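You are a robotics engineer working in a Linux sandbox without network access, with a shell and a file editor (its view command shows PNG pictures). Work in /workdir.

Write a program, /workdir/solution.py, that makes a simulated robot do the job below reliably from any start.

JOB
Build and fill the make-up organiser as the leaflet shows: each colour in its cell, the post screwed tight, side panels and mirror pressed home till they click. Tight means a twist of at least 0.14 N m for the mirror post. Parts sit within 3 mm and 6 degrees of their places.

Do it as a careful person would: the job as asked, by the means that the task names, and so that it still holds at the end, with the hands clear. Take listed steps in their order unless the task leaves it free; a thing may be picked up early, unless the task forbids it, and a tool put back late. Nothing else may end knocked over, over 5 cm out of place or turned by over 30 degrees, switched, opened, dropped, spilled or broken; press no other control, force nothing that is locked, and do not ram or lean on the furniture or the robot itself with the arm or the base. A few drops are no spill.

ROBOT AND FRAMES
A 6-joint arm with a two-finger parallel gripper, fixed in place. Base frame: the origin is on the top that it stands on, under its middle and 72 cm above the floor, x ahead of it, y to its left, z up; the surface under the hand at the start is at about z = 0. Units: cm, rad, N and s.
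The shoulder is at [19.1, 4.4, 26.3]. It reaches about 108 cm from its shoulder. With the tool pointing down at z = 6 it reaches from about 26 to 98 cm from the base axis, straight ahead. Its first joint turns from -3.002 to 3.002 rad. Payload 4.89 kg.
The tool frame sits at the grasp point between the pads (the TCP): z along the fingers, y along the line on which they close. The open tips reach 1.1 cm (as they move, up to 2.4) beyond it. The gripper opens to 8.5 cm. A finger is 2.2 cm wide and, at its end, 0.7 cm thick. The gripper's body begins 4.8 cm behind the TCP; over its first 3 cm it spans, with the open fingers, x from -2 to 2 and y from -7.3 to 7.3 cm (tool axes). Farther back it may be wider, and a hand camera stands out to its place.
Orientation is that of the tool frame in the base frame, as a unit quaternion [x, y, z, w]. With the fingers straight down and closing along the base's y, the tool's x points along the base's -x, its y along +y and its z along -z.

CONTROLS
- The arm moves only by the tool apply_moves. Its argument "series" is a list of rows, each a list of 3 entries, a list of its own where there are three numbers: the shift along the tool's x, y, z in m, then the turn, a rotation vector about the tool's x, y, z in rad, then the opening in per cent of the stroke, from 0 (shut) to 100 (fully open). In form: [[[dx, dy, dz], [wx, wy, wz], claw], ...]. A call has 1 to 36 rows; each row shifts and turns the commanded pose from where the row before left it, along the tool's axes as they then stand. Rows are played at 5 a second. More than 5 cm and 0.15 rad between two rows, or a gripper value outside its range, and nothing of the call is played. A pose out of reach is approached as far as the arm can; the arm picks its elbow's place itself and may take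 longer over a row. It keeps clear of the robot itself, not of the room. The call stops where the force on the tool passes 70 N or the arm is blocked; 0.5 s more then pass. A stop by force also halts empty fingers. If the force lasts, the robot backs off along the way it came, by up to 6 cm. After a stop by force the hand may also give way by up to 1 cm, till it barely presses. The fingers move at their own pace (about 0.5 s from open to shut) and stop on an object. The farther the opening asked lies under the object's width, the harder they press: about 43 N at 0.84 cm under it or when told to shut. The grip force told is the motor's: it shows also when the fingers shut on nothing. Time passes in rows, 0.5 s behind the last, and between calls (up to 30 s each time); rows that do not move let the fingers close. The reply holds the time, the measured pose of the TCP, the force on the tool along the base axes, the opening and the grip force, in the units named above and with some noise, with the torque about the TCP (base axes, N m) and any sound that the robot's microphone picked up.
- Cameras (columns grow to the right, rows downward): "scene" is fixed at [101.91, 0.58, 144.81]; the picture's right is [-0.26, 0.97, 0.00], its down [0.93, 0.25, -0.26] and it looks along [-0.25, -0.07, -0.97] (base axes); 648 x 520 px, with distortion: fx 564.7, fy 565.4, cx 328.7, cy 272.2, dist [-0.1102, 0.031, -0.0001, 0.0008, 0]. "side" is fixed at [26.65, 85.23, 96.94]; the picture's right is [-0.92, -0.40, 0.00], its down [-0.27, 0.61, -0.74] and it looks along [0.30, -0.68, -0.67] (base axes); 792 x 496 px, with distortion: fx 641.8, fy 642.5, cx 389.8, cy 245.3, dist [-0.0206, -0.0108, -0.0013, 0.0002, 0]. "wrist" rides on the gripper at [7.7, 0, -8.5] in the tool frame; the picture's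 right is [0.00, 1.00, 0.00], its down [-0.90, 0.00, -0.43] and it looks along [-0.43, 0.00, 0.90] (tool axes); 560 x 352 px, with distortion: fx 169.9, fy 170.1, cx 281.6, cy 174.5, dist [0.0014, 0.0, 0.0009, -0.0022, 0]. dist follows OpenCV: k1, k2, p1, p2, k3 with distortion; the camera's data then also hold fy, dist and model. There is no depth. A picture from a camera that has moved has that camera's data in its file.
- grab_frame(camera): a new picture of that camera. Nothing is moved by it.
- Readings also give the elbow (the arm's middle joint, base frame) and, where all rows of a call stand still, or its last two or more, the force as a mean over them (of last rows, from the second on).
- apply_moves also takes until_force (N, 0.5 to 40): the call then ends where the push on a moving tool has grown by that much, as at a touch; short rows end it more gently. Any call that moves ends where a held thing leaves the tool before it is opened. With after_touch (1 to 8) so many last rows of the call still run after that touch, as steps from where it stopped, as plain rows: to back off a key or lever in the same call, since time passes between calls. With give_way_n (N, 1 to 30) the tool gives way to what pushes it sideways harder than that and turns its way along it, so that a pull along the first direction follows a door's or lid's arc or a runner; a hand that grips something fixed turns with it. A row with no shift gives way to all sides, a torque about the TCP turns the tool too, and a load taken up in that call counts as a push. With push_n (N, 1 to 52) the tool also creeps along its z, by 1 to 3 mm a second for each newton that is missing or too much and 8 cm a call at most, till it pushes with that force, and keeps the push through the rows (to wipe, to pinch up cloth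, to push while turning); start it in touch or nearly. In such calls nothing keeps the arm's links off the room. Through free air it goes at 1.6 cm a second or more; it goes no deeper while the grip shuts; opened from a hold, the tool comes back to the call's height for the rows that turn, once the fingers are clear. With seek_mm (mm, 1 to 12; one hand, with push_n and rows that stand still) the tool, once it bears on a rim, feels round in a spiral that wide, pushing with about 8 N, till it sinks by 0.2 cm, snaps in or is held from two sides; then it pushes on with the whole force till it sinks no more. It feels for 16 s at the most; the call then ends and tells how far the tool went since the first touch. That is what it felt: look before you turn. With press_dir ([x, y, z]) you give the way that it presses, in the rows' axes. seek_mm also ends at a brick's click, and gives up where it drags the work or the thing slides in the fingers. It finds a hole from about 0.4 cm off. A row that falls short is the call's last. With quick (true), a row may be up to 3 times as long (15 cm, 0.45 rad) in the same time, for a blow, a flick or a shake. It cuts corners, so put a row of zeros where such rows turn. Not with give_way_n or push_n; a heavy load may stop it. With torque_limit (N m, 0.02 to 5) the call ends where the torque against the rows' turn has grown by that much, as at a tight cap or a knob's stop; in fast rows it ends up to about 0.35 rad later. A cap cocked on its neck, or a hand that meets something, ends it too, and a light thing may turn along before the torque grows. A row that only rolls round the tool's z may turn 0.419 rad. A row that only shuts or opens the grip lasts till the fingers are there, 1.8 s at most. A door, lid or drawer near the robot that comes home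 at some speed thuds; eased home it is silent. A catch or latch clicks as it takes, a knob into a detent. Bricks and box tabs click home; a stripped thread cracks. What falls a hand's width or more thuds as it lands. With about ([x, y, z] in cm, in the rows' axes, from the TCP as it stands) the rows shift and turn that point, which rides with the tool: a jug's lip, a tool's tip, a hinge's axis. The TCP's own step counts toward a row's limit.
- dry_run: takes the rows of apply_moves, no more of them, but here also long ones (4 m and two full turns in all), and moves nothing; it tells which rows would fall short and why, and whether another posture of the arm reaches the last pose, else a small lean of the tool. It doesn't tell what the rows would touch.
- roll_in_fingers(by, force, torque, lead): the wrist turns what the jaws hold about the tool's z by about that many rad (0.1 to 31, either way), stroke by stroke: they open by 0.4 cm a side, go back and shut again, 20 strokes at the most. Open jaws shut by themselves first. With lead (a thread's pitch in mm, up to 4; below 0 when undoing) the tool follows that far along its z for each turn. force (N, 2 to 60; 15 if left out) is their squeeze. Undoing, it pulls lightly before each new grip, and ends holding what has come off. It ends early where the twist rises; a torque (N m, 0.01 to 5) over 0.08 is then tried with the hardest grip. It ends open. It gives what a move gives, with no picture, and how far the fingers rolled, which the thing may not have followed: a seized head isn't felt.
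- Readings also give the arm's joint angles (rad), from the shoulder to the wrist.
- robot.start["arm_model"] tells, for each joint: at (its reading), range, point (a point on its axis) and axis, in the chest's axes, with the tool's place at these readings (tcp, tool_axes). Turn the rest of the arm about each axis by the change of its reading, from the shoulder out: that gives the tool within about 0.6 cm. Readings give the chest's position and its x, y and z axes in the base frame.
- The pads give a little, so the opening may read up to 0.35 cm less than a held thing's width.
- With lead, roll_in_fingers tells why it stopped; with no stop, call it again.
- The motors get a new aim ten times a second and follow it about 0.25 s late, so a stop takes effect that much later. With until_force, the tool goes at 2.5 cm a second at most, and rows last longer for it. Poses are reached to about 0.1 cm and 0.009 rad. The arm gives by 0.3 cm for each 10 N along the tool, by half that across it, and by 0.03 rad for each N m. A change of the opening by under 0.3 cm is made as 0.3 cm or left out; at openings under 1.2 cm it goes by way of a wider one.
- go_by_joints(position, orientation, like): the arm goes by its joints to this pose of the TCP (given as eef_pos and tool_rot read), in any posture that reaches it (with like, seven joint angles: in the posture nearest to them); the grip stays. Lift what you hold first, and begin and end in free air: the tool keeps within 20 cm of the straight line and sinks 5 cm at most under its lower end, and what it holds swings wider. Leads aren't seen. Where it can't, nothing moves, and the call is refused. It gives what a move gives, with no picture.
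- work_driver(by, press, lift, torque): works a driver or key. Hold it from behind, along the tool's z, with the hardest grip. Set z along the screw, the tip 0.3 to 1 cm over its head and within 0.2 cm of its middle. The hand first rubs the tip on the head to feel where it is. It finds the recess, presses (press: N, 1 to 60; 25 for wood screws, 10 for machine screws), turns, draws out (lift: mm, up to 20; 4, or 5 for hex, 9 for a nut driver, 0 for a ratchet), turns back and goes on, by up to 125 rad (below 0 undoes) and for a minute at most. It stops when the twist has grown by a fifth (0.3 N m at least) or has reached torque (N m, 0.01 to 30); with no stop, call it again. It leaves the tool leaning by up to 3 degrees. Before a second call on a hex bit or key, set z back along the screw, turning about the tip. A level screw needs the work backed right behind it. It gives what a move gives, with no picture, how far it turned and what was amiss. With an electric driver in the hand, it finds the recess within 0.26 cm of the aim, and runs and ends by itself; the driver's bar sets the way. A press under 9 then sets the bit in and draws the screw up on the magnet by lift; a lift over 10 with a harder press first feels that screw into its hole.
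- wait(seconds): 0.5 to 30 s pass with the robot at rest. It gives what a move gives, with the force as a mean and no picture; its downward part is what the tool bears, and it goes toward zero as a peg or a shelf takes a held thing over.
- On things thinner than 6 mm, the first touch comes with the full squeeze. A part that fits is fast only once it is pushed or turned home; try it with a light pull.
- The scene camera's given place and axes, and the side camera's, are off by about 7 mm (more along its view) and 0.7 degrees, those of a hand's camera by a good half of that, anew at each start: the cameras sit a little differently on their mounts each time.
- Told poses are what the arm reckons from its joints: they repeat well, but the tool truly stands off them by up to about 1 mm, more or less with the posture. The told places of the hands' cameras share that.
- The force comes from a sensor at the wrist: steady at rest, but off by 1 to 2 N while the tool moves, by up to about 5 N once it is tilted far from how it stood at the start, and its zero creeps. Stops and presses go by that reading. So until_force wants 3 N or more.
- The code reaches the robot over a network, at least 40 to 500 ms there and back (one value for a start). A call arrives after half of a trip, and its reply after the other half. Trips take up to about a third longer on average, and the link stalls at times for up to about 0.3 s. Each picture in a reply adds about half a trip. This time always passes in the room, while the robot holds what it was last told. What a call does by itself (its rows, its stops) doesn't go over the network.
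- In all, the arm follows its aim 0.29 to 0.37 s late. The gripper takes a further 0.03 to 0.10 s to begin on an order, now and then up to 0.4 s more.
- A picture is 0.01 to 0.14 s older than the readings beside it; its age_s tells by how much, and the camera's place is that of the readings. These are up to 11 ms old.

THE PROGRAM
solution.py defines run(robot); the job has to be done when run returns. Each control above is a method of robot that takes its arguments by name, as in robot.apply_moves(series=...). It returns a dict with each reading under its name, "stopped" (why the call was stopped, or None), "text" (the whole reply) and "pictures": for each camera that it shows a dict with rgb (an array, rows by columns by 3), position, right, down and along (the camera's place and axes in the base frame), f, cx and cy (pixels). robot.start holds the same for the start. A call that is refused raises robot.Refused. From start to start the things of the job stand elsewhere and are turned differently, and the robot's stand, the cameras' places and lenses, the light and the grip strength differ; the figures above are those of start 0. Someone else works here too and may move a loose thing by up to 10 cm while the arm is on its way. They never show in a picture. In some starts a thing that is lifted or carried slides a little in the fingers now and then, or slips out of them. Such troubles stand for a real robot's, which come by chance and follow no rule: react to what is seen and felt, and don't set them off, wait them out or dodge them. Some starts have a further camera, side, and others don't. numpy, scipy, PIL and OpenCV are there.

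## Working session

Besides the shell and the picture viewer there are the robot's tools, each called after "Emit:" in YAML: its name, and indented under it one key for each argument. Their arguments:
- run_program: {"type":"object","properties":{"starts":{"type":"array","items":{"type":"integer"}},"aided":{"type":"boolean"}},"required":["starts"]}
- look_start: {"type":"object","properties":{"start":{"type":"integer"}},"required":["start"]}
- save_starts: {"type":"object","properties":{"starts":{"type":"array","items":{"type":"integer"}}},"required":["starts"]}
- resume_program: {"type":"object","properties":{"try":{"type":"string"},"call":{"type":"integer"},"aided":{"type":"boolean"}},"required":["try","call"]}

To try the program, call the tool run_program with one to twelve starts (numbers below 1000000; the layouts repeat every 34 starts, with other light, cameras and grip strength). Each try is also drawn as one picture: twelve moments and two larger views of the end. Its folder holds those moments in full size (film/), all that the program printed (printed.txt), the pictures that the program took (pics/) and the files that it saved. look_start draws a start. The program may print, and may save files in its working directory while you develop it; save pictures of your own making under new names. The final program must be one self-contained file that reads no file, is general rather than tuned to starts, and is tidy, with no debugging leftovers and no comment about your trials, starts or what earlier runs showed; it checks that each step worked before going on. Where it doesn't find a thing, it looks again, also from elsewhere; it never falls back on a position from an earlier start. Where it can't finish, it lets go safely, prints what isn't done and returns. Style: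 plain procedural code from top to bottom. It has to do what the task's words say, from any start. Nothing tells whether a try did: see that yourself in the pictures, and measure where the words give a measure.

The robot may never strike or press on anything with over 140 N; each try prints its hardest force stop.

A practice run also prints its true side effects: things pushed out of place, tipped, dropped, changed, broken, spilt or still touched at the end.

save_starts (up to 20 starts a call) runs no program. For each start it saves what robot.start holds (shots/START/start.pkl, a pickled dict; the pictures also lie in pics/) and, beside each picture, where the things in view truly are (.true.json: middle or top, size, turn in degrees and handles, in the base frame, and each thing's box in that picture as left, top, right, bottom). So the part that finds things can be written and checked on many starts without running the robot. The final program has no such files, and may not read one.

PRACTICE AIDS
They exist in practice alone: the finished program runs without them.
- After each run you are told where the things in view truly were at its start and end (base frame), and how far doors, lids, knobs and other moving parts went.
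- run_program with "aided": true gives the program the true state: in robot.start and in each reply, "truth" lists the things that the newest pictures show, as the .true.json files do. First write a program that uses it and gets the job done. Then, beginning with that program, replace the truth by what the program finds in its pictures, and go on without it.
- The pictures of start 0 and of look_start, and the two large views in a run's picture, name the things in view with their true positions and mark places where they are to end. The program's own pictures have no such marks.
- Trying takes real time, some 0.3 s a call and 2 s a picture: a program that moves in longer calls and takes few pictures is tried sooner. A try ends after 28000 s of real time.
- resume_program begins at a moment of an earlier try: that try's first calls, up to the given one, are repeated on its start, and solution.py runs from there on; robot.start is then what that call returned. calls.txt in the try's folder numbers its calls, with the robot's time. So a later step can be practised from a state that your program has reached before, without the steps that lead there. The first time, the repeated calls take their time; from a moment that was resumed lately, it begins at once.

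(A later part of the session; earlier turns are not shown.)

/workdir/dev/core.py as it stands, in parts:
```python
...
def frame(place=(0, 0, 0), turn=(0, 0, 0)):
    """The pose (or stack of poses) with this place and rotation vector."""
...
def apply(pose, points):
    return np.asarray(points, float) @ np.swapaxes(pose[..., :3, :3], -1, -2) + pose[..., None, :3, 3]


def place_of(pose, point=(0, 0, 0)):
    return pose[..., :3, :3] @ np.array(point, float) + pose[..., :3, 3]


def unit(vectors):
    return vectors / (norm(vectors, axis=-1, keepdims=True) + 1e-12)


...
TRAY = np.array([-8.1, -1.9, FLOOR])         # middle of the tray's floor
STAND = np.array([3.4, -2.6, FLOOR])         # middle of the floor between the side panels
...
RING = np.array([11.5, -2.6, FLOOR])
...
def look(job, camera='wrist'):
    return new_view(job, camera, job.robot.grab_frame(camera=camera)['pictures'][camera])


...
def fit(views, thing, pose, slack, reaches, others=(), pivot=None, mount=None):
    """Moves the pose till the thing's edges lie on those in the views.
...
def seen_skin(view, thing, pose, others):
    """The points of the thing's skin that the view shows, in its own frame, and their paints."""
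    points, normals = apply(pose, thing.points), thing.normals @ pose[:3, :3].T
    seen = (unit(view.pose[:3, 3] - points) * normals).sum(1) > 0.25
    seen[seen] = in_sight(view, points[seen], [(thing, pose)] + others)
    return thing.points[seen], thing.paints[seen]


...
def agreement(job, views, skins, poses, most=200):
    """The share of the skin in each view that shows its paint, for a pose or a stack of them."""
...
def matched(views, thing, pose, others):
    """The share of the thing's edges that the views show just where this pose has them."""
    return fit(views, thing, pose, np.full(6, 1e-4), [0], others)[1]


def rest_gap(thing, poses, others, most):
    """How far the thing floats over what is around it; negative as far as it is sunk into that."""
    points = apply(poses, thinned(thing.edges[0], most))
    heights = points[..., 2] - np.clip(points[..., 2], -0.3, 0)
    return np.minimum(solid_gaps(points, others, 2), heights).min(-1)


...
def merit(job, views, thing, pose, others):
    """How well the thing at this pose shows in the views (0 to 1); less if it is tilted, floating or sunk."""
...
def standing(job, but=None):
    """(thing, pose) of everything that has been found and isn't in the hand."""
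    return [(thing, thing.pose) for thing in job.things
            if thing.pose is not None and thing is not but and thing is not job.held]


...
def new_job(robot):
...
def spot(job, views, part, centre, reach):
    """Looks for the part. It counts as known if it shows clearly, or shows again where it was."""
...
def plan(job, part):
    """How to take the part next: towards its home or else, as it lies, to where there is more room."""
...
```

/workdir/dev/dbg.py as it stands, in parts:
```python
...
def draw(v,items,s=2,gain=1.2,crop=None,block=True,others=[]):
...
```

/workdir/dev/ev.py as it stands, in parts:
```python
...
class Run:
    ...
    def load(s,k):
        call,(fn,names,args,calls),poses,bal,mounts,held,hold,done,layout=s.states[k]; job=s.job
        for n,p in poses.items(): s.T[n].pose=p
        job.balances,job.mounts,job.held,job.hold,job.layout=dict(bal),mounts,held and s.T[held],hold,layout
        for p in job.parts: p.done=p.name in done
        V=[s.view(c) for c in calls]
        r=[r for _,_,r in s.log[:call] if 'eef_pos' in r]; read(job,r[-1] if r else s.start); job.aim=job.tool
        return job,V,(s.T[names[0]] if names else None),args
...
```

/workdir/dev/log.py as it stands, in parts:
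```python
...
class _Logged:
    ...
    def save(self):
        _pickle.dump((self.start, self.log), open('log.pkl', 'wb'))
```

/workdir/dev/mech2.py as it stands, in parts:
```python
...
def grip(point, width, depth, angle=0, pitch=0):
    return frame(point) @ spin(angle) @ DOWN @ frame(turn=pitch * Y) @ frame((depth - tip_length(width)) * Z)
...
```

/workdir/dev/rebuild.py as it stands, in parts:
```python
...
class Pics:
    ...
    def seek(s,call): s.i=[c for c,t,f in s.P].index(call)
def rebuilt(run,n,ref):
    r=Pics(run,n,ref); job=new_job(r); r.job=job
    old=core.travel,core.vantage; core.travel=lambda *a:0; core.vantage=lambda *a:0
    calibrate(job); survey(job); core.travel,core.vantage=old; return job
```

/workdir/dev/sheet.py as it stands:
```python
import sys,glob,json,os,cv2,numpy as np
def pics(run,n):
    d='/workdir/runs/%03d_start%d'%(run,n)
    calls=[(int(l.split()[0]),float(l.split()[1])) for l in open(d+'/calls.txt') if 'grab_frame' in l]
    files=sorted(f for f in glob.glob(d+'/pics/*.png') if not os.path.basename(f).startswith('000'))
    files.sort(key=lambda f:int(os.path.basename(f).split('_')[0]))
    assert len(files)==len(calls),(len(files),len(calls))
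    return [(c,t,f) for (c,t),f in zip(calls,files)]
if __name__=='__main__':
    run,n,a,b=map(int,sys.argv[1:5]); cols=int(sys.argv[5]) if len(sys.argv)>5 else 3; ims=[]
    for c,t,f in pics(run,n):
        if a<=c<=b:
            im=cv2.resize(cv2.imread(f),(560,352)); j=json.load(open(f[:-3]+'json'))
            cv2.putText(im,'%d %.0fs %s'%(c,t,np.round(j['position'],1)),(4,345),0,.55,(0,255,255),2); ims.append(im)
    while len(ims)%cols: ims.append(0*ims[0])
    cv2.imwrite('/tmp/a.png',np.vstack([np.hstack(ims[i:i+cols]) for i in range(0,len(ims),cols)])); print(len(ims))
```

View /tmp/a.png

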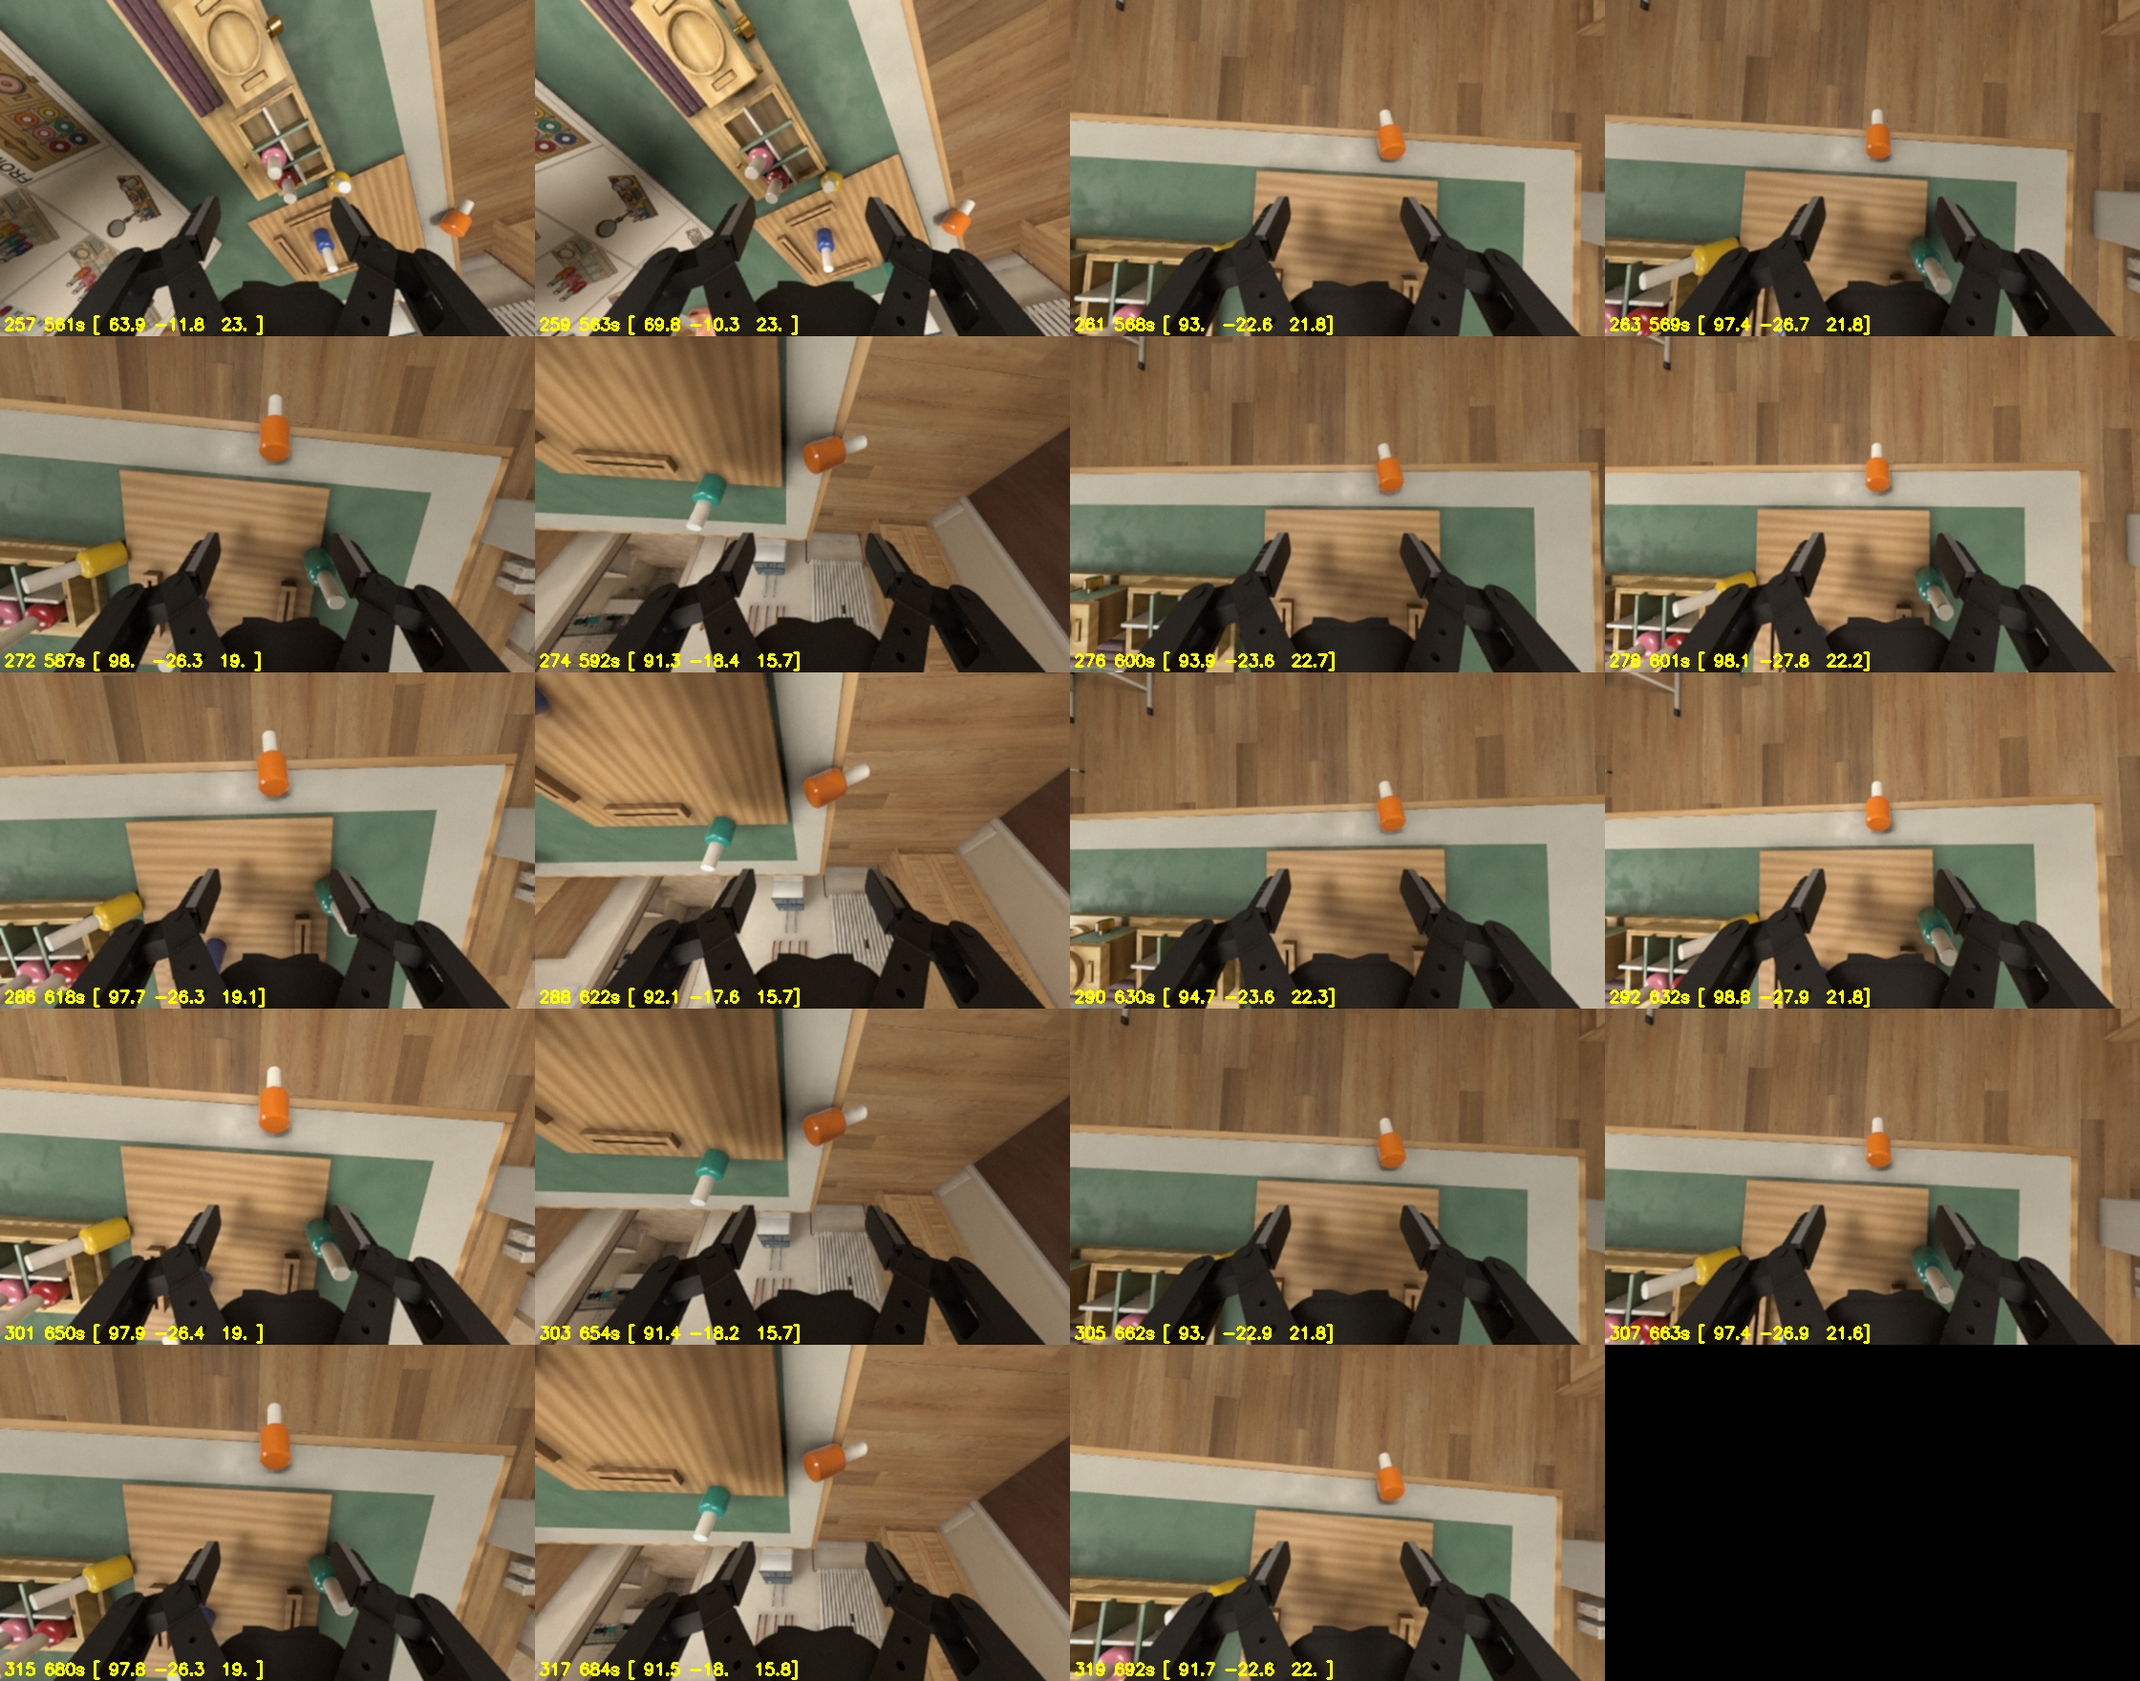

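```bash
cd /workdir/dev; cat dbg.py | head -60; ls ../runs | grep -E "start(33|67|101|135)$"; for n in 33 67; do ls ../shots/$n 2>/dev/null | head; done; cat > f1.py <<'E'
from rebuild import *
import time
job=rebuilt(25,135,(23,118)); r=job.robot
for p in job.parts: print(p.name, None if p.pose is None else (place_of(p.pose,p.middle).round(1), p.pose[:3,2].round(2)), round(p.merit,2))
pickle.dump({t.name:t.pose for t in job.things}|dict(mounts=job.mounts,balances=job.balances,layout=job.layout),open('/tmp/j135.pkl','wb'))
part=[p for p in job.parts if p.name=='orange bottle'][0]
for c,reach in ((261,6),(272,8),(276,6),(286,8),(290,6)):
    r.seek(c); views=[look(job),look(job)]
    spot(job,views,part,place_of(part.pose,part.middle),reach)
    print(c,place_of(part.pose,part.middle).round(2), part.pose[:3,2].round(2),round(part.merit,2))
    ch=plan(job,part)
    if ch: 
        g=ch.pose@ch.hand; print('  grip',ch.grip.width,ch.final,g[:3,3].round(1),g[:3,2].round(2),g[:3,1].round(2))
E
python f1.py
```

```text
import sys,pickle,time; sys.path[:0]=['/workdir','/workdir/dev']
from core import *
import camlib
from camlib import save,grid,start,truth
np.set_printoptions(suppress=True,linewidth=200,precision=3)
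def draw(v,items,s=2,gain=1.2,crop=None,block=True,others=[]):
    im=np.clip(v.soft*gain,0,255).astype(np.uint8)
    if block:
        m=(v.blocked[:im.shape[0],:im.shape[1]]<500).astype(np.uint8); e=m-cv2.erode(m,np.ones((3,3),np.uint8)); im[e>0]=(255,0,255)
    im=cv2.resize(im,None,fx=s,fy=s,interpolation=cv2.INTER_CUBIC)
    for t,p in items:
        for q in (seen_edges(v,t,p,others)[1]+.5)*s-.5: cv2.circle(im,(int(round(q[0])),int(round(q[1]))),1 if s>2 else 0,(0,255,255),-1)
    if crop:
        t,p=items[0]; c=(project(v,place_of(p,t.middle))*s).astype(int)
        im=cv2.copyMakeBorder(im,crop,crop,crop,crop,0); c=np.clip(c,0,[im.shape[1]-2*crop,im.shape[0]-2*crop]); im=im[c[1]+crop//2:c[1]+crop//2+crop,c[0]+crop//2:c[0]+crop//2+crop]
    return im
import glob
def load(run,s=None):
    d=glob.glob('/workdir/runs/%03d_start%s'%(run,'*' if s is None else s))[0]
    st,log=pickle.load(open(d+'/log.pkl','rb'))
    job=Record(arm=arm_model(st),mounts=dict(wrist=np.eye(4),scene=np.eye(4)),things=[],held=None,clicked=False,unseen=[]); read(job,st); V={}
    for i,(n,kw,r) in enumerate(log,1):
        if 'eef_pos' in r: read(job,r)
        elif n=='grab_frame': V[i]=new_view(job,kw['camera'],r['pictures'][kw['camera']])
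    return job,V,log
def zoomv(v,x0,y0,w,h,s,gain=1.2): return cv2.resize(np.clip(v.soft[y0:y0+h,x0:x0+w]*gain,0,255).astype(np.uint8),None,fx=s,fy=s,interpolation=cv2.INTER_CUBIC)
def label(im,t): im=im.copy(); cv2.putText(im,str(t),(4,16),0,.55,(255,255,255),1); return im
010_start33
012_start67
014_start67
025_start135
pics
start.pkl
long divider (array([ 76. , -40.7,   2.4]), array([ 0., -0.,  1.])) 0.64
left short divider (array([ 87.3, -41.4,   2.4]), array([ 0., -0.,  1.])) 0.43
right short divider (array([ 75.3, -29.3,   2.4]), array([ 0., -0.,  1.])) 0.36
left side panel (array([46.7,  3.5,  3.8]), array([-0.,  0.,  1.])) 0.44
right side panel (array([43.1,  7. ,  3.8]), array([0., 0., 1.])) 0.37
top panel (array([54.6, 16.2,  1.6]), array([0.09, 0.16, 0.98])) 0.56
drawer (array([38.6, 23.4,  2.7]), array([-0., -0.,  1.])) 0.5
red bottle (array([ 90.9, -25.8,   4.3]), array([-0.,  0.,  1.])) 0.61
pink bottle (array([ 83.4, -37.5,   4.3]), array([ 0., -0.,  1.])) 0.39
orange bottle (array([ 99.1, -25.2,   2.7]), array([-0.56, -0.71,  0.43])) 0.25
blue bottle (array([ 79.1, -33.2,   4.3]), array([0., 0., 1.])) 0.65
teal bottle (array([ 95.2, -37.7,   4.3]), array([-0.,  0.,  1.])) 0.61
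yellow bottle (array([ 75.9, -20.6,   4. ]), array([-0.29,  0.28,  0.92])) 0.59
brush cup (array([32.1, 14.5,  4.5]), array([ 0., -0.,  1.])) 0.74
ring dish (array([39.1, 11.1,  2.2]), array([ 0., -0.,  1.])) 0.64
mirror post (array([39.2, -3.2,  6.2]), array([0., 0., 1.])) 0.54
mirror (array([29.7,  6.4,  6.4]), array([-0.,  0.,  1.])) 0.51
261 [ 99.05 -25.05   2.72] [-0.58 -0.68  0.44] 0.26
  grip 1.5 True [ 97.1 -27.2   5.6] [ 0.25  0.21 -0.95] [ 0.78 -0.62  0.07]
272 [ 99.07 -25.06   2.72] [-0.58 -0.68  0.44] 0.23
  grip 1.5 True [ 97.4 -26.9   5. ] [ 0.25  0.21 -0.95] [ 0.78 -0.62  0.07]
276 [ 99.04 -25.04   2.76] [-0.59 -0.68  0.44] 0.29
  grip 1.5 True [ 96.9 -27.6   5.4] [ 0.33  0.45 -0.83] [ 0.72 -0.68 -0.09]
286 [ 99.03 -25.04   2.76] [-0.59 -0.67  0.44] 0.23
  grip 1.5 True [ 96.9 -27.6   5.4] [ 0.33  0.45 -0.83] [ 0.72 -0.69 -0.09]
290 [ 99.07 -25.06   2.76] [-0.57 -0.69  0.44] 0.24
  grip 1.5 True [ 97.  -27.7   5.4] [ 0.32  0.46 -0.83] [ 0.74 -0.67 -0.09]
```

```bash
cd /workdir/dev; cat > f2.py <<'E'
from rebuild import *
def restored(f,run,n,ref=(23,118)):
    r=Pics(run,n,ref); job=new_job(r); r.job=job; S=pickle.load(open(f,'rb'))
    for t in job.things: t.pose=S[t.name]
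    job.mounts,job.balances,job.layout=S['mounts'],S['balances'],S['layout']; return job
if __name__=='__main__':
    job=restored('/tmp/j135.pkl',25,135); r=job.robot
    part=[p for p in job.parts if p.name=='orange bottle'][0]; wrong=part.pose
    V={}
    for c in (261,272,276,286):
        r.seek(c); V[c]=[look(job),look(job)]
    allv=sum(V.values(),[]); others=standing(job,part)
    ax=unit(np.array([.62,.68,-.4])); rot=Rotation.align_vectors([ax],[Z])[0].as_rotvec()
    pose=frame((101.1,-22.6,1.2),rot)@frame(-part.middle)
    pose,sh=fit(allv,part,pose,[1,1,1,.2,.2,.2],(.6,.4,.3,.2,.15,.15),others,pose@frame(part.middle))
    print(place_of(pose,part.middle),pose[:3,2],sh,'lowest',apply(pose,part.points)[:,2].min(), 'layout',place_of(inv(job.layout)@pose,part.middle),place_of(inv(job.layout)@pose))
    for c,views in V.items():
        for nm,p in (('true',pose),('wrong',wrong)):
            print(c,nm,'merit %.2f agree %.2f gap %.2f matched %.2f'%(merit(job,views,part,p,others),agreement(job,views,[seen_skin(v,part,p,others) for v in views],p),rest_gap(part,p,others,400),matched(views,part,p,others)))
    pickle.dump(pose,open('/tmp/true135.pkl','wb'))
    save('/tmp/a.png',np.vstack([np.hstack([draw(v,[(part,p)],4,crop=400) for v in V[272]+V[261]]) for p in (pose,wrong)])) if 0 else cv2.imwrite('/tmp/a.png',np.vstack([np.hstack([draw(v,[(part,p)],4,crop=400) for v in V[272]+V[261]]) for p in (pose,wrong)])[...,::-1])
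E
python f2.py; python - <<'E'
import json,glob
for n in (33,67):
    for f in glob.glob('/workdir/shots/%d/pics/*scene*.true.json'%n):
        j=json.load(open(f)); 
        j=j if isinstance(j,list) else j.get('things',j)
        print(n,[(t.get('name'),t.get('middle')) for t in j if 'bottle' in str(t.get('name'))])
E
```

```text
[101.195 -22.566   1.038] [ 0.57   0.635 -0.522] 0.7782393214359434 lowest -1.2694652165938063 layout [-35.401 -22.715   1.092] [-35.567 -19.764   2.9  ]
261 true merit 0.21 agree 0.92 gap -1.09 matched 0.76
261 wrong merit 0.21 agree 0.61 gap 0.00 matched 0.40
272 true merit 0.21 agree 0.92 gap -1.09 matched 0.75
272 wrong merit 0.22 agree 0.65 gap 0.00 matched 0.39
276 true merit 0.21 agree 0.90 gap -1.09 matched 0.77
276 wrong merit 0.24 agree 0.63 gap 0.00 matched 0.44
286 true merit 0.21 agree 0.92 gap -1.09 matched 0.74
286 wrong merit 0.21 agree 0.64 gap 0.00 matched 0.38
33 [('nail varnish bottle', None), ('nail varnish bottle', None), ('nail varnish bottle', None), ('nail varnish bottle', None), ('nail varnish bottle', None), ('nail varnish bottle', None)]
```

```bash
cd /workdir/dev; cat > ends.py <<'E'
import sys,re,numpy as np
from core import *
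# line: n | base x y deg | then name x y z triples
HOMES=dict(L=[TRAY[:2]],S=[TRAY[:2]+(x,0) for x in(-1.9,1.9)],B=[TRAY[:2]+(x,y) for y in(1.9,-1.9) for x in(-3.8,0,3.8)],T=[STAND[:2]],D=[STAND[:2]+(0,-.9)],R=[STAND[:2]],C=[RING[:2]],P=[STAND[:2]+(x,0) for x in(-3.2,3.2)])
ORDER='LSSBBBBBBTDRCPP'
for line in sys.stdin:
    v=list(map(float,line.split()))
    if not v: continue
    n,b,a,P=int(v[0]),np.array(v[1:3]),np.radians(v[3]),np.array(v[4:]).reshape(-1,2)
    def offs(a,b):
        R=np.array([[np.cos(a),-np.sin(a)],[np.sin(a),np.cos(a)]]); Q=(P-b)@R; k=0; out=[]
        for c,q in zip(ORDER,Q):
            if c=='B': out.append(q-HOMES['B'][k]); k+=1
            else: out.append(min((q-h for h in HOMES[c]),key=norm))
        return np.array(out)
    # the told turn is rounded to a degree: take the one within that rounding that suits the rigid parts
    rigid=[i for i,c in enumerate(ORDER) if c in 'LSP']
    a=min(a+np.radians(np.linspace(-.5,.5,21)),key=lambda a:(offs(a,b)[rigid]**2).sum())
    print(n,' '.join('%s%.2f'%(c,norm(o)) for c,o in zip(ORDER,offs(a,b))))
E
python ends.py <<'E'
130 60.1 -13.5 135 67.2 -17.9 68.5 -19.2 65.9 -16.5 68.3 -21.9 65.8 -19.2 63.0 -16.5 71.1 -19.1 68.7 -16.5 66.0 -13.9 59.4 -9.2 60.1 -8.5 59.5 -9.2 53.8 -3.5 57.2 -7.0 61.7 -11.5
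131 59.9 -13.6 135 67.1 -18.0 68.5 -19.3 65.7 -16.6 68.4 -22.0 65.9 -19.4 63.1 -16.7 71.1 -19.4 68.4 -16.6 65.8 -13.9 59.4 -9.5 60.0 -8.7 59.4 -9.4 53.6 -3.8 61.6 -11.6 57.1 -7.1
132 60.1 -13.4 135 67.1 -17.8 68.5 -19.2 65.8 -16.5 68.6 -21.9 65.9 -19.1 63.0 -16.4 71.1 -19.2 68.5 -16.5 65.8 -13.7 59.6 -9.2 60.2 -8.5 59.6 -9.1 53.9 -3.5 61.8 -11.5 57.3 -6.9
133 59.9 -13.5 135 67.0 -17.9 68.3 -19.2 65.6 -16.5 68.3 -21.8 65.6 -19.1 63.0 -16.5 70.9 -19.1 68.3 -16.6 65.5 -13.8 59.3 -9.3 60.0 -8.6 59.2 -9.3 53.5 -3.7 61.6 -11.6 57.0 -7.1
134 60.1 -13.8 136 67.3 -18.0 68.7 -19.3 65.9 -16.7 68.8 -22.0 65.9 -19.5 63.4 -16.7 71.3 -19.2 68.7 -16.5 65.9 -13.8 59.5 -9.6 60.1 -8.8 59.4 -9.6 53.7 -4.1 57.1 -7.3 61.8 -11.7
136 60.1 -13.9 134 67.1 -18.4 68.4 -19.8 65.8 -17.1 68.3 -22.5 65.6 -19.8 63.1 -17.0 71.1 -19.8 68.6 -17.2 65.8 -14.4 59.6 -9.7 60.3 -9.0 59.7 -9.6 54.1 -3.8 61.9 -12.0 57.4 -7.4
137 60.1 -13.4 135 67.2 -17.8 68.5 -19.2 65.8 -16.5 68.6 -21.9 66.0 -19.1 63.3 -16.6 71.2 -19.2 68.4 -16.6 65.9 -13.7 59.5 -9.1 60.2 -8.5 59.6 -9.2 53.9 -3.6 61.8 -11.4 57.3 -6.9
138 63.6 -10.0 135 70.7 -14.3 72.0 -15.6 69.3 -13.0 72.1 -18.3 69.5 -15.6 66.6 -13.0 74.7 -15.6 72.1 -13.1 69.3 -10.2 63.0 -5.7 63.7 -5.0 63.0 -5.7 57.3 0.0 65.3 -8.0 60.7 -3.5
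139 60.1 -13.4 135 67.2 -17.8 68.5 -19.2 65.8 -16.5 68.7 -21.9 66.0 -19.2 63.3 -16.5 71.3 -19.1 68.7 -16.5 65.8 -13.7 59.5 -9.2 60.2 -8.6 59.6 -9.1 53.9 -3.6 61.8 -11.5 57.2 -6.9
E
cat > lastpics.py <<'E'
import sys,cv2,numpy as np
from sheet import pics
run=int(sys.argv[1]); ims=[]
for n in map(int,sys.argv[2:]):
    im=cv2.imread(pics(run,n)[-1][2]); cv2.putText(im,str(n),(4,345),0,.8,(0,255,255),2); ims.append(im)
while len(ims)%3: ims.append(0*ims[0])
cv2.imwrite('/tmp/b.png',np.vstack([np.hstack(ims[i:i+3]) for i in range(0,len(ims),3)]))
E
python lastpics.py 25 130 131 132 133 134 136 137 138 139
```

```text
130 L0.05 S0.05 S0.06 B0.26 B0.06 B0.16 B0.15 B0.17 B0.19 T0.13 D0.13 R0.06 C0.08 P0.04 P0.09
131 L0.12 S0.15 S0.05 B0.06 B0.26 B0.16 B0.17 B0.07 B0.17 T0.17 D0.07 R0.11 C0.14 P0.02 P0.08
132 L0.05 S0.03 S0.02 B0.15 B0.13 B0.13 B0.06 B0.01 B0.10 T0.06 D0.02 R0.06 C0.12 P0.07 P0.03
133 L0.04 S0.03 S0.04 B0.10 B0.12 B0.06 B0.15 B0.09 B0.13 T0.05 D0.05 R0.13 C0.16 P0.09 P0.11
134 L0.02 S0.04 S0.01 B0.07 B0.15 B0.19 B0.06 B0.16 B0.21 T0.08 D0.13 R0.04 C0.18 P0.07 P0.09
136 L0.03 S0.01 S0.06 B0.05 B0.13 B0.02 B0.05 B0.17 B0.04 T0.06 D0.04 R0.09 C0.09 P0.08 P0.06
137 L0.05 S0.04 S0.04 B0.13 B0.20 B0.23 B0.03 B0.16 B0.11 T0.08 D0.02 R0.07 C0.20 P0.03 P0.02
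138 L0.02 S0.08 S0.05 B0.04 B0.15 B0.07 B0.06 B0.15 B0.11 T0.06 D0.14 R0.06 C0.12 P0.02 P0.02
139 L0.04 S0.05 S0.05 B0.22 B0.20 B0.18 B0.13 B0.20 B0.07 T0.06 D0.08 R0.08 C0.20 P0.08 P0.09
```

View /tmp/b.png

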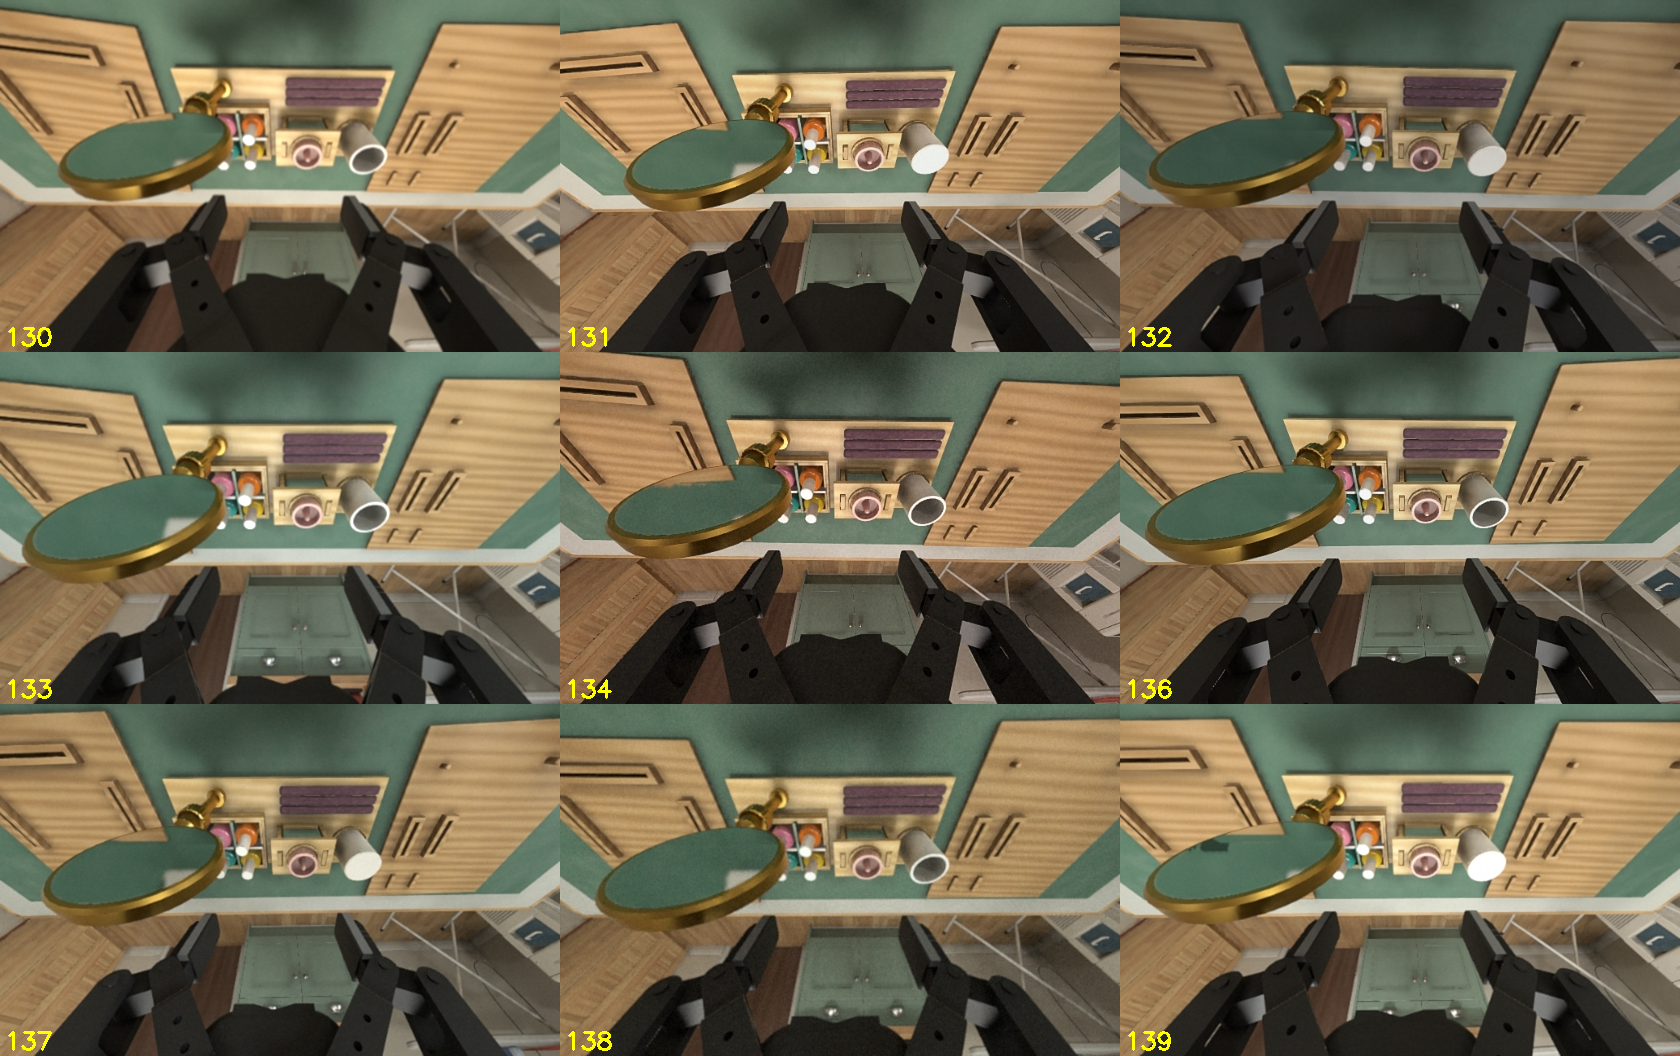

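```bash
cd /workdir/dev; ls ../runs | awk -F_ '$1>=19' | tr '\n' ' '; python - <<'E'
import cv2,numpy as np,glob,os
ims=[]
for d in sorted(glob.glob('/workdir/runs/02[04]_start*')):
    fs=sorted(glob.glob(d+'/pics/*wrist.png'),key=lambda f:int(os.path.basename(f).split('_')[0]))
    im=cv2.imread(fs[-1])[40:220,130:430]; im=cv2.resize(im,None,fx=1.4,fy=1.4,interpolation=cv2.INTER_CUBIC)
    cv2.putText(im,os.path.basename(d),(4,245),0,.7,(0,255,255),2); ims.append(im)
while len(ims)%4: ims.append(0*ims[0])
cv2.imwrite('/tmp/b.png',np.vstack([np.hstack(ims[i:i+4]) for i in range(0,len(ims),4)]))
E
```

```text
019_start54 019_start70 019_start74 020_start114 020_start115 020_start116 020_start117 020_start118 020_start119 020_start120 020_start121 020_start122 020_start123 021_start117 022_start122 023_start118 024_start117 024_start122 024_start124 024_start125 024_start126 024_start127 024_start128 024_start129 025_start130 025_start131 025_start132 025_start133 025_start134 025_start135 025_start136 025_start137 025_start138 025_start139 
```

View /tmp/b.png

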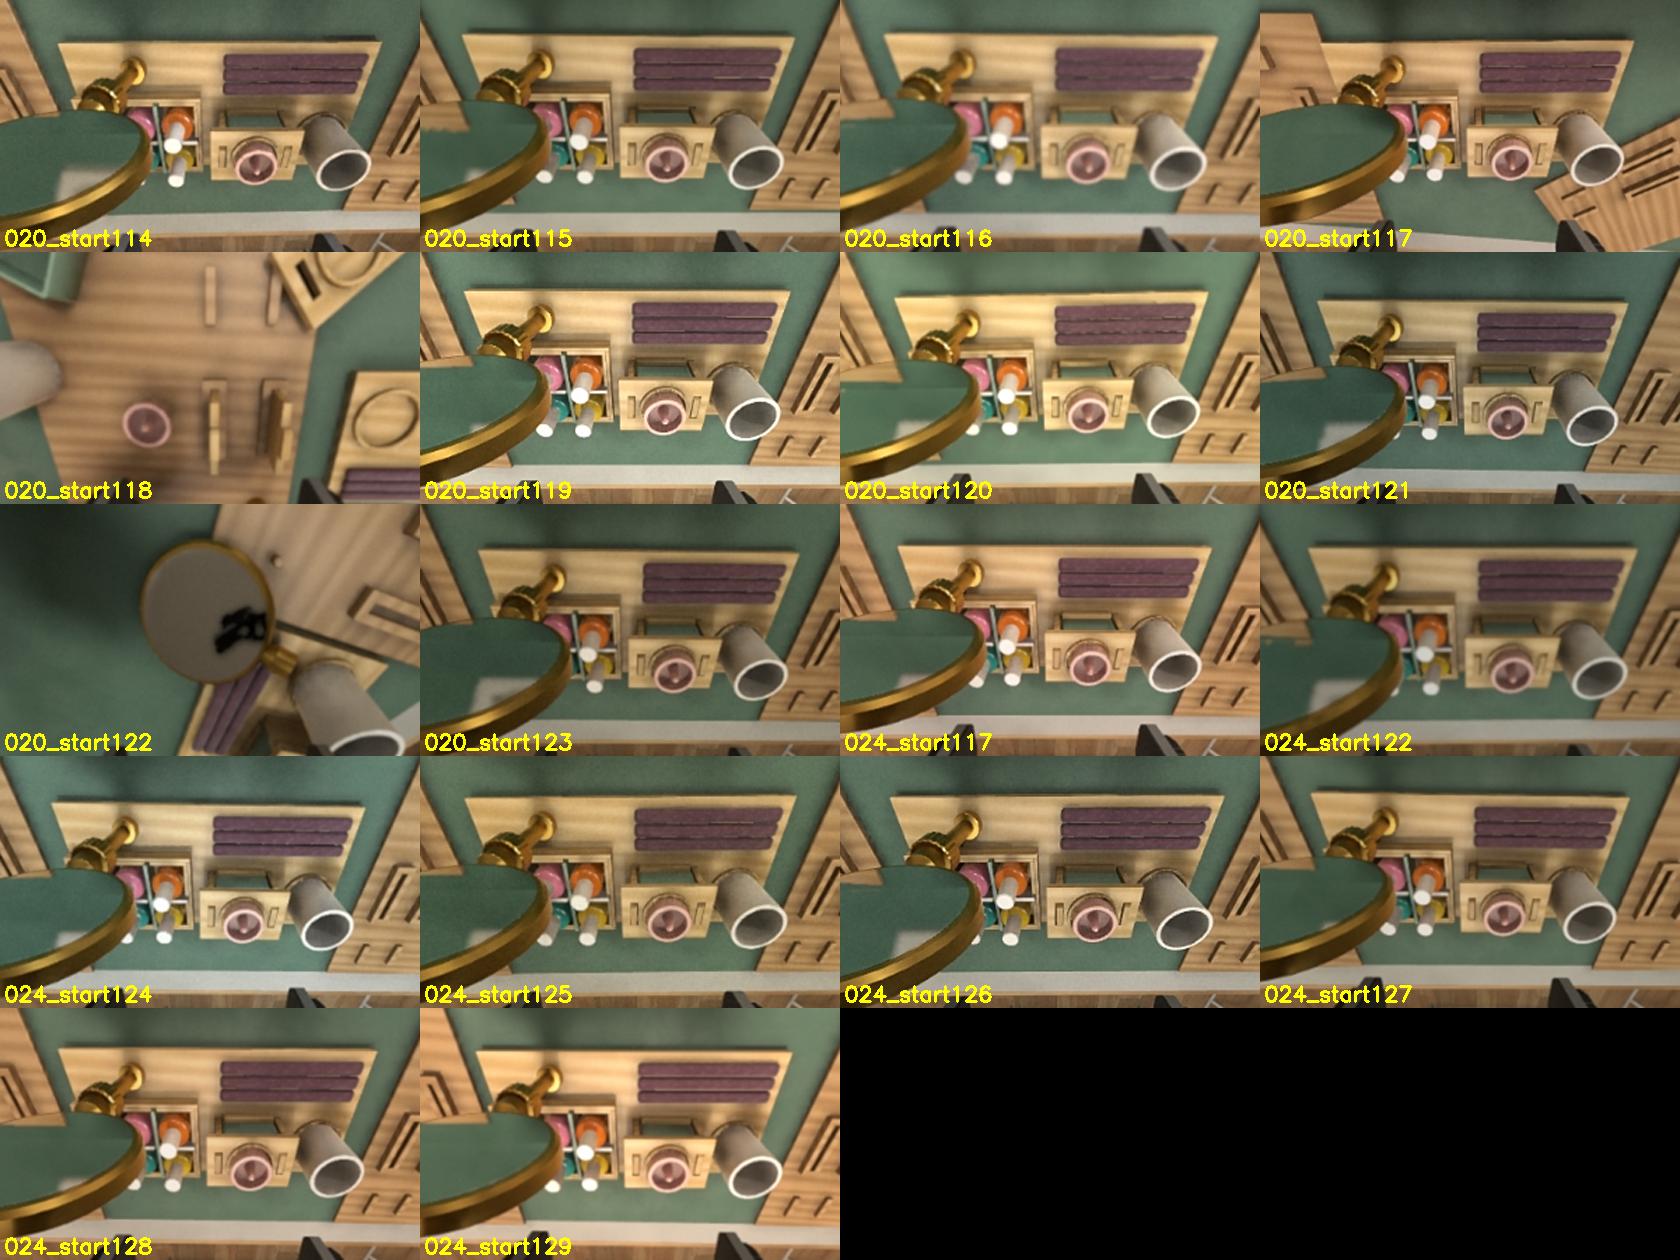

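```bash
cd /workdir/dev; python - <<'E'
from sheet import *
for n in (131,132,137,139):
    P=pics(25,n); print(n,len(P),[(c,int(t),np.round(json.load(open(f[:-3]+'json'))['position']).astype(int).tolist()) for c,t,f in P[-46:]])
E
```

```text
131 135 [(393, 696, [73, -16, 23]), (395, 699, [90, -26, 24]), (397, 701, [94, -29, 24]), (403, 716, [74, -16, 25]), (406, 719, [75, -16, 24]), (413, 730, [73, -17, 25]), (415, 732, [78, -21, 25]), (417, 735, [96, -27, 24]), (420, 738, [99, -32, 24]), (426, 753, [69, -16, 26]), (428, 755, [69, -16, 25]), (435, 766, [67, -18, 25]), (437, 768, [72, -22, 25]), (439, 772, [97, -17, 22]), (441, 774, [92, -14, 22]), (447, 790, [70, -7, 23]), (449, 791, [70, -7, 22]), (456, 803, [70, -7, 23]), (458, 804, [75, -10, 23]), (460, 810, [34, 28, 19]), (463, 812, [28, 26, 20]), (471, 827, [39, 5, 19]), (473, 832, [32, 6, 18]), (475, 838, [35, 15, 20]), (477, 839, [38, 9, 20]), (491, 871, [71, 7, 19]), (493, 872, [70, 1, 19]), (499, 888, [45, 5, 12]), (502, 891, [45, 5, 11]), (510, 901, [42, 8, 13]), (512, 903, [46, 12, 13]), (514, 907, [38, 21, 18]), (516, 909, [34, 16, 18]), (522, 925, [57, -2, 22]), (524, 926, [57, -2, 21]), (532, 937, [58, -2, 24]), (534, 938, [63, -1, 24]), (536, 941, [45, 4, 26]), (538, 943, [39, 4, 25]), (544, 958, [62, -15, 24]), (546, 960, [63, -15, 23]), (556, 1082, [32, 13, 27]), (559, 1084, [27, 9, 27]), (566, 1106, [59, -19, 35]), (577, 1121, [61, -17, 28]), (579, 1127, [53, -21, 27])]
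132 102 [(219, 421, [57, -15, 23]), (221, 426, [86, -31, 17]), (224, 428, [87, -37, 16]), (230, 445, [52, -14, 18]), (233, 448, [52, -13, 17]), (240, 459, [49, -13, 17]), (242, 461, [51, -7, 17]), (244, 466, [81, -23, 22]), (246, 468, [80, -29, 22]), (252, 482, [64, -17, 23]), (254, 483, [64, -17, 22]), (261, 495, [64, -17, 23]), (263, 497, [66, -11, 23]), (265, 500, [80, -17, 22]), (268, 503, [78, -22, 22]), (274, 519, [61, -16, 23]), (276, 520, [61, -16, 22]), (283, 532, [61, -16, 23]), (285, 534, [61, -10, 23]), (287, 537, [76, -12, 22]), (289, 539, [75, -18, 22]), (296, 555, [59, -12, 23]), (298, 557, [59, -12, 22]), (305, 568, [59, -12, 23]), (307, 570, [60, -6, 23]), (309, 575, [38, 23, 19]), (312, 577, [34, 18, 19]), (318, 592, [45, 5, 12]), (320, 594, [45, 5, 11]), (333, 609, [42, 8, 13]), (335, 611, [47, 13, 13]), (337, 615, [37, 21, 18]), (339, 617, [33, 16, 18]), (345, 632, [56, -2, 22]), (347, 634, [56, -2, 21]), (355, 645, [56, -2, 24]), (357, 646, [61, 1, 24]), (359, 649, [43, 6, 26]), (361, 651, [38, 4, 25]), (367, 666, [61, -15, 24]), (370, 669, [61, -15, 23]), (380, 790, [32, 13, 27]), (382, 791, [27, 9, 27]), (389, 814, [59, -19, 35]), (401, 830, [61, -16, 28]), (403, 836, [53, -21, 27])]
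137 109 [(255, 594, [57, -15, 23]), (257, 599, [78, -32, 20]), (260, 603, [80, -38, 20]), (266, 624, [54, -19, 21]), (269, 627, [54, -19, 20]), (276, 643, [52, -19, 20]), (278, 645, [51, -14, 20]), (280, 650, [70, -28, 23]), (283, 654, [70, -34, 22]), (289, 671, [64, -21, 23]), (291, 674, [64, -21, 22]), (298, 689, [64, -21, 23]), (301, 692, [62, -15, 23]), (303, 697, [77, -17, 22]), (305, 699, [79, -22, 22]), (311, 718, [61, -19, 23]), (313, 721, [61, -18, 22]), (321, 737, [61, -18, 23]), (323, 740, [60, -13, 23]), (325, 745, [85, -25, 20]), (327, 747, [85, -31, 20]), (333, 766, [56, -14, 21]), (335, 769, [56, -14, 20]), (343, 785, [55, -14, 21]), (345, 788, [55, -8, 21]), (347, 794, [37, 21, 19]), (349, 796, [32, 17, 19]), (356, 816, [45, 5, 12]), (358, 818, [45, 5, 11]), (371, 840, [42, 8, 13]), (373, 842, [47, 12, 13]), (375, 847, [37, 20, 18]), (377, 850, [33, 15, 18]), (383, 868, [56, -3, 22]), (385, 871, [56, -3, 21]), (395, 888, [56, -3, 24]), (397, 891, [61, 0, 24]), (399, 895, [43, 5, 26]), (401, 898, [37, 3, 26]), (408, 917, [61, -15, 25]), (411, 921, [61, -15, 23]), (420, 1051, [31, 12, 27]), (422, 1054, [27, 8, 27]), (431, 1083, [59, -19, 35]), (443, 1104, [61, -16, 29]), (445, 1111, [53, -21, 27])]
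139 107 [(262, 544, [56, -18, 23]), (264, 549, [81, -34, 20]), (267, 552, [83, -39, 20]), (273, 572, [54, -19, 21]), (275, 574, [54, -19, 20]), (283, 588, [52, -19, 21]), (285, 590, [51, -14, 21]), (287, 596, [81, -28, 22]), (290, 599, [81, -34, 22]), (296, 616, [64, -21, 23]), (298, 618, [64, -21, 22]), (306, 632, [64, -21, 23]), (308, 634, [62, -15, 23]), (310, 639, [86, -24, 20]), (312, 641, [87, -30, 20]), (318, 658, [59, -16, 21]), (320, 660, [59, -16, 20]), (327, 673, [57, -16, 20]), (330, 676, [57, -10, 20]), (332, 681, [74, -14, 22]), (334, 683, [74, -20, 22]), (340, 700, [58, -14, 23]), (342, 702, [58, -14, 22]), (349, 715, [58, -14, 23]), (351, 717, [58, -8, 23]), (353, 723, [37, 21, 19]), (356, 726, [33, 16, 19]), (362, 743, [45, 5, 12]), (364, 745, [45, 5, 11]), (371, 756, [42, 8, 13]), (373, 758, [47, 12, 13]), (375, 763, [37, 20, 18]), (377, 765, [33, 15, 18]), (384, 783, [56, -2, 22]), (386, 785, [56, -2, 20]), (393, 796, [56, -2, 24]), (396, 799, [61, 1, 24]), (398, 803, [43, 5, 25]), (400, 805, [37, 4, 25]), (406, 821, [61, -15, 25]), (408, 824, [61, -15, 24]), (418, 952, [31, 12, 28]), (420, 954, [27, 8, 27]), (427, 980, [59, -19, 35]), (439, 999, [61, -16, 28]), (441, 1005, [53, -21, 27])]
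```

```bash
cd /workdir/dev; python - <<'E'
from sheet import *
ims=[]
for n,cs in ((132,(309,312,333,335)),(137,(347,349,371,373)),(139,(353,356,371,373)),(131,(460,463,471,473)),(131,(475,477,491,493)),(131,(499,502,510,512))):
    for c,t,f in pics(25,n):
        if c in cs:
            im=cv2.resize(cv2.imread(f),(480,302)); cv2.putText(im,'%d/%d'%(n,c),(4,295),0,.6,(0,255,255),2); ims.append(im)
cv2.imwrite('/tmp/a.png',np.vstack([np.hstack(ims[i:i+4]) for i in range(0,len(ims),4)]))
E
```

```text
(no output)
```

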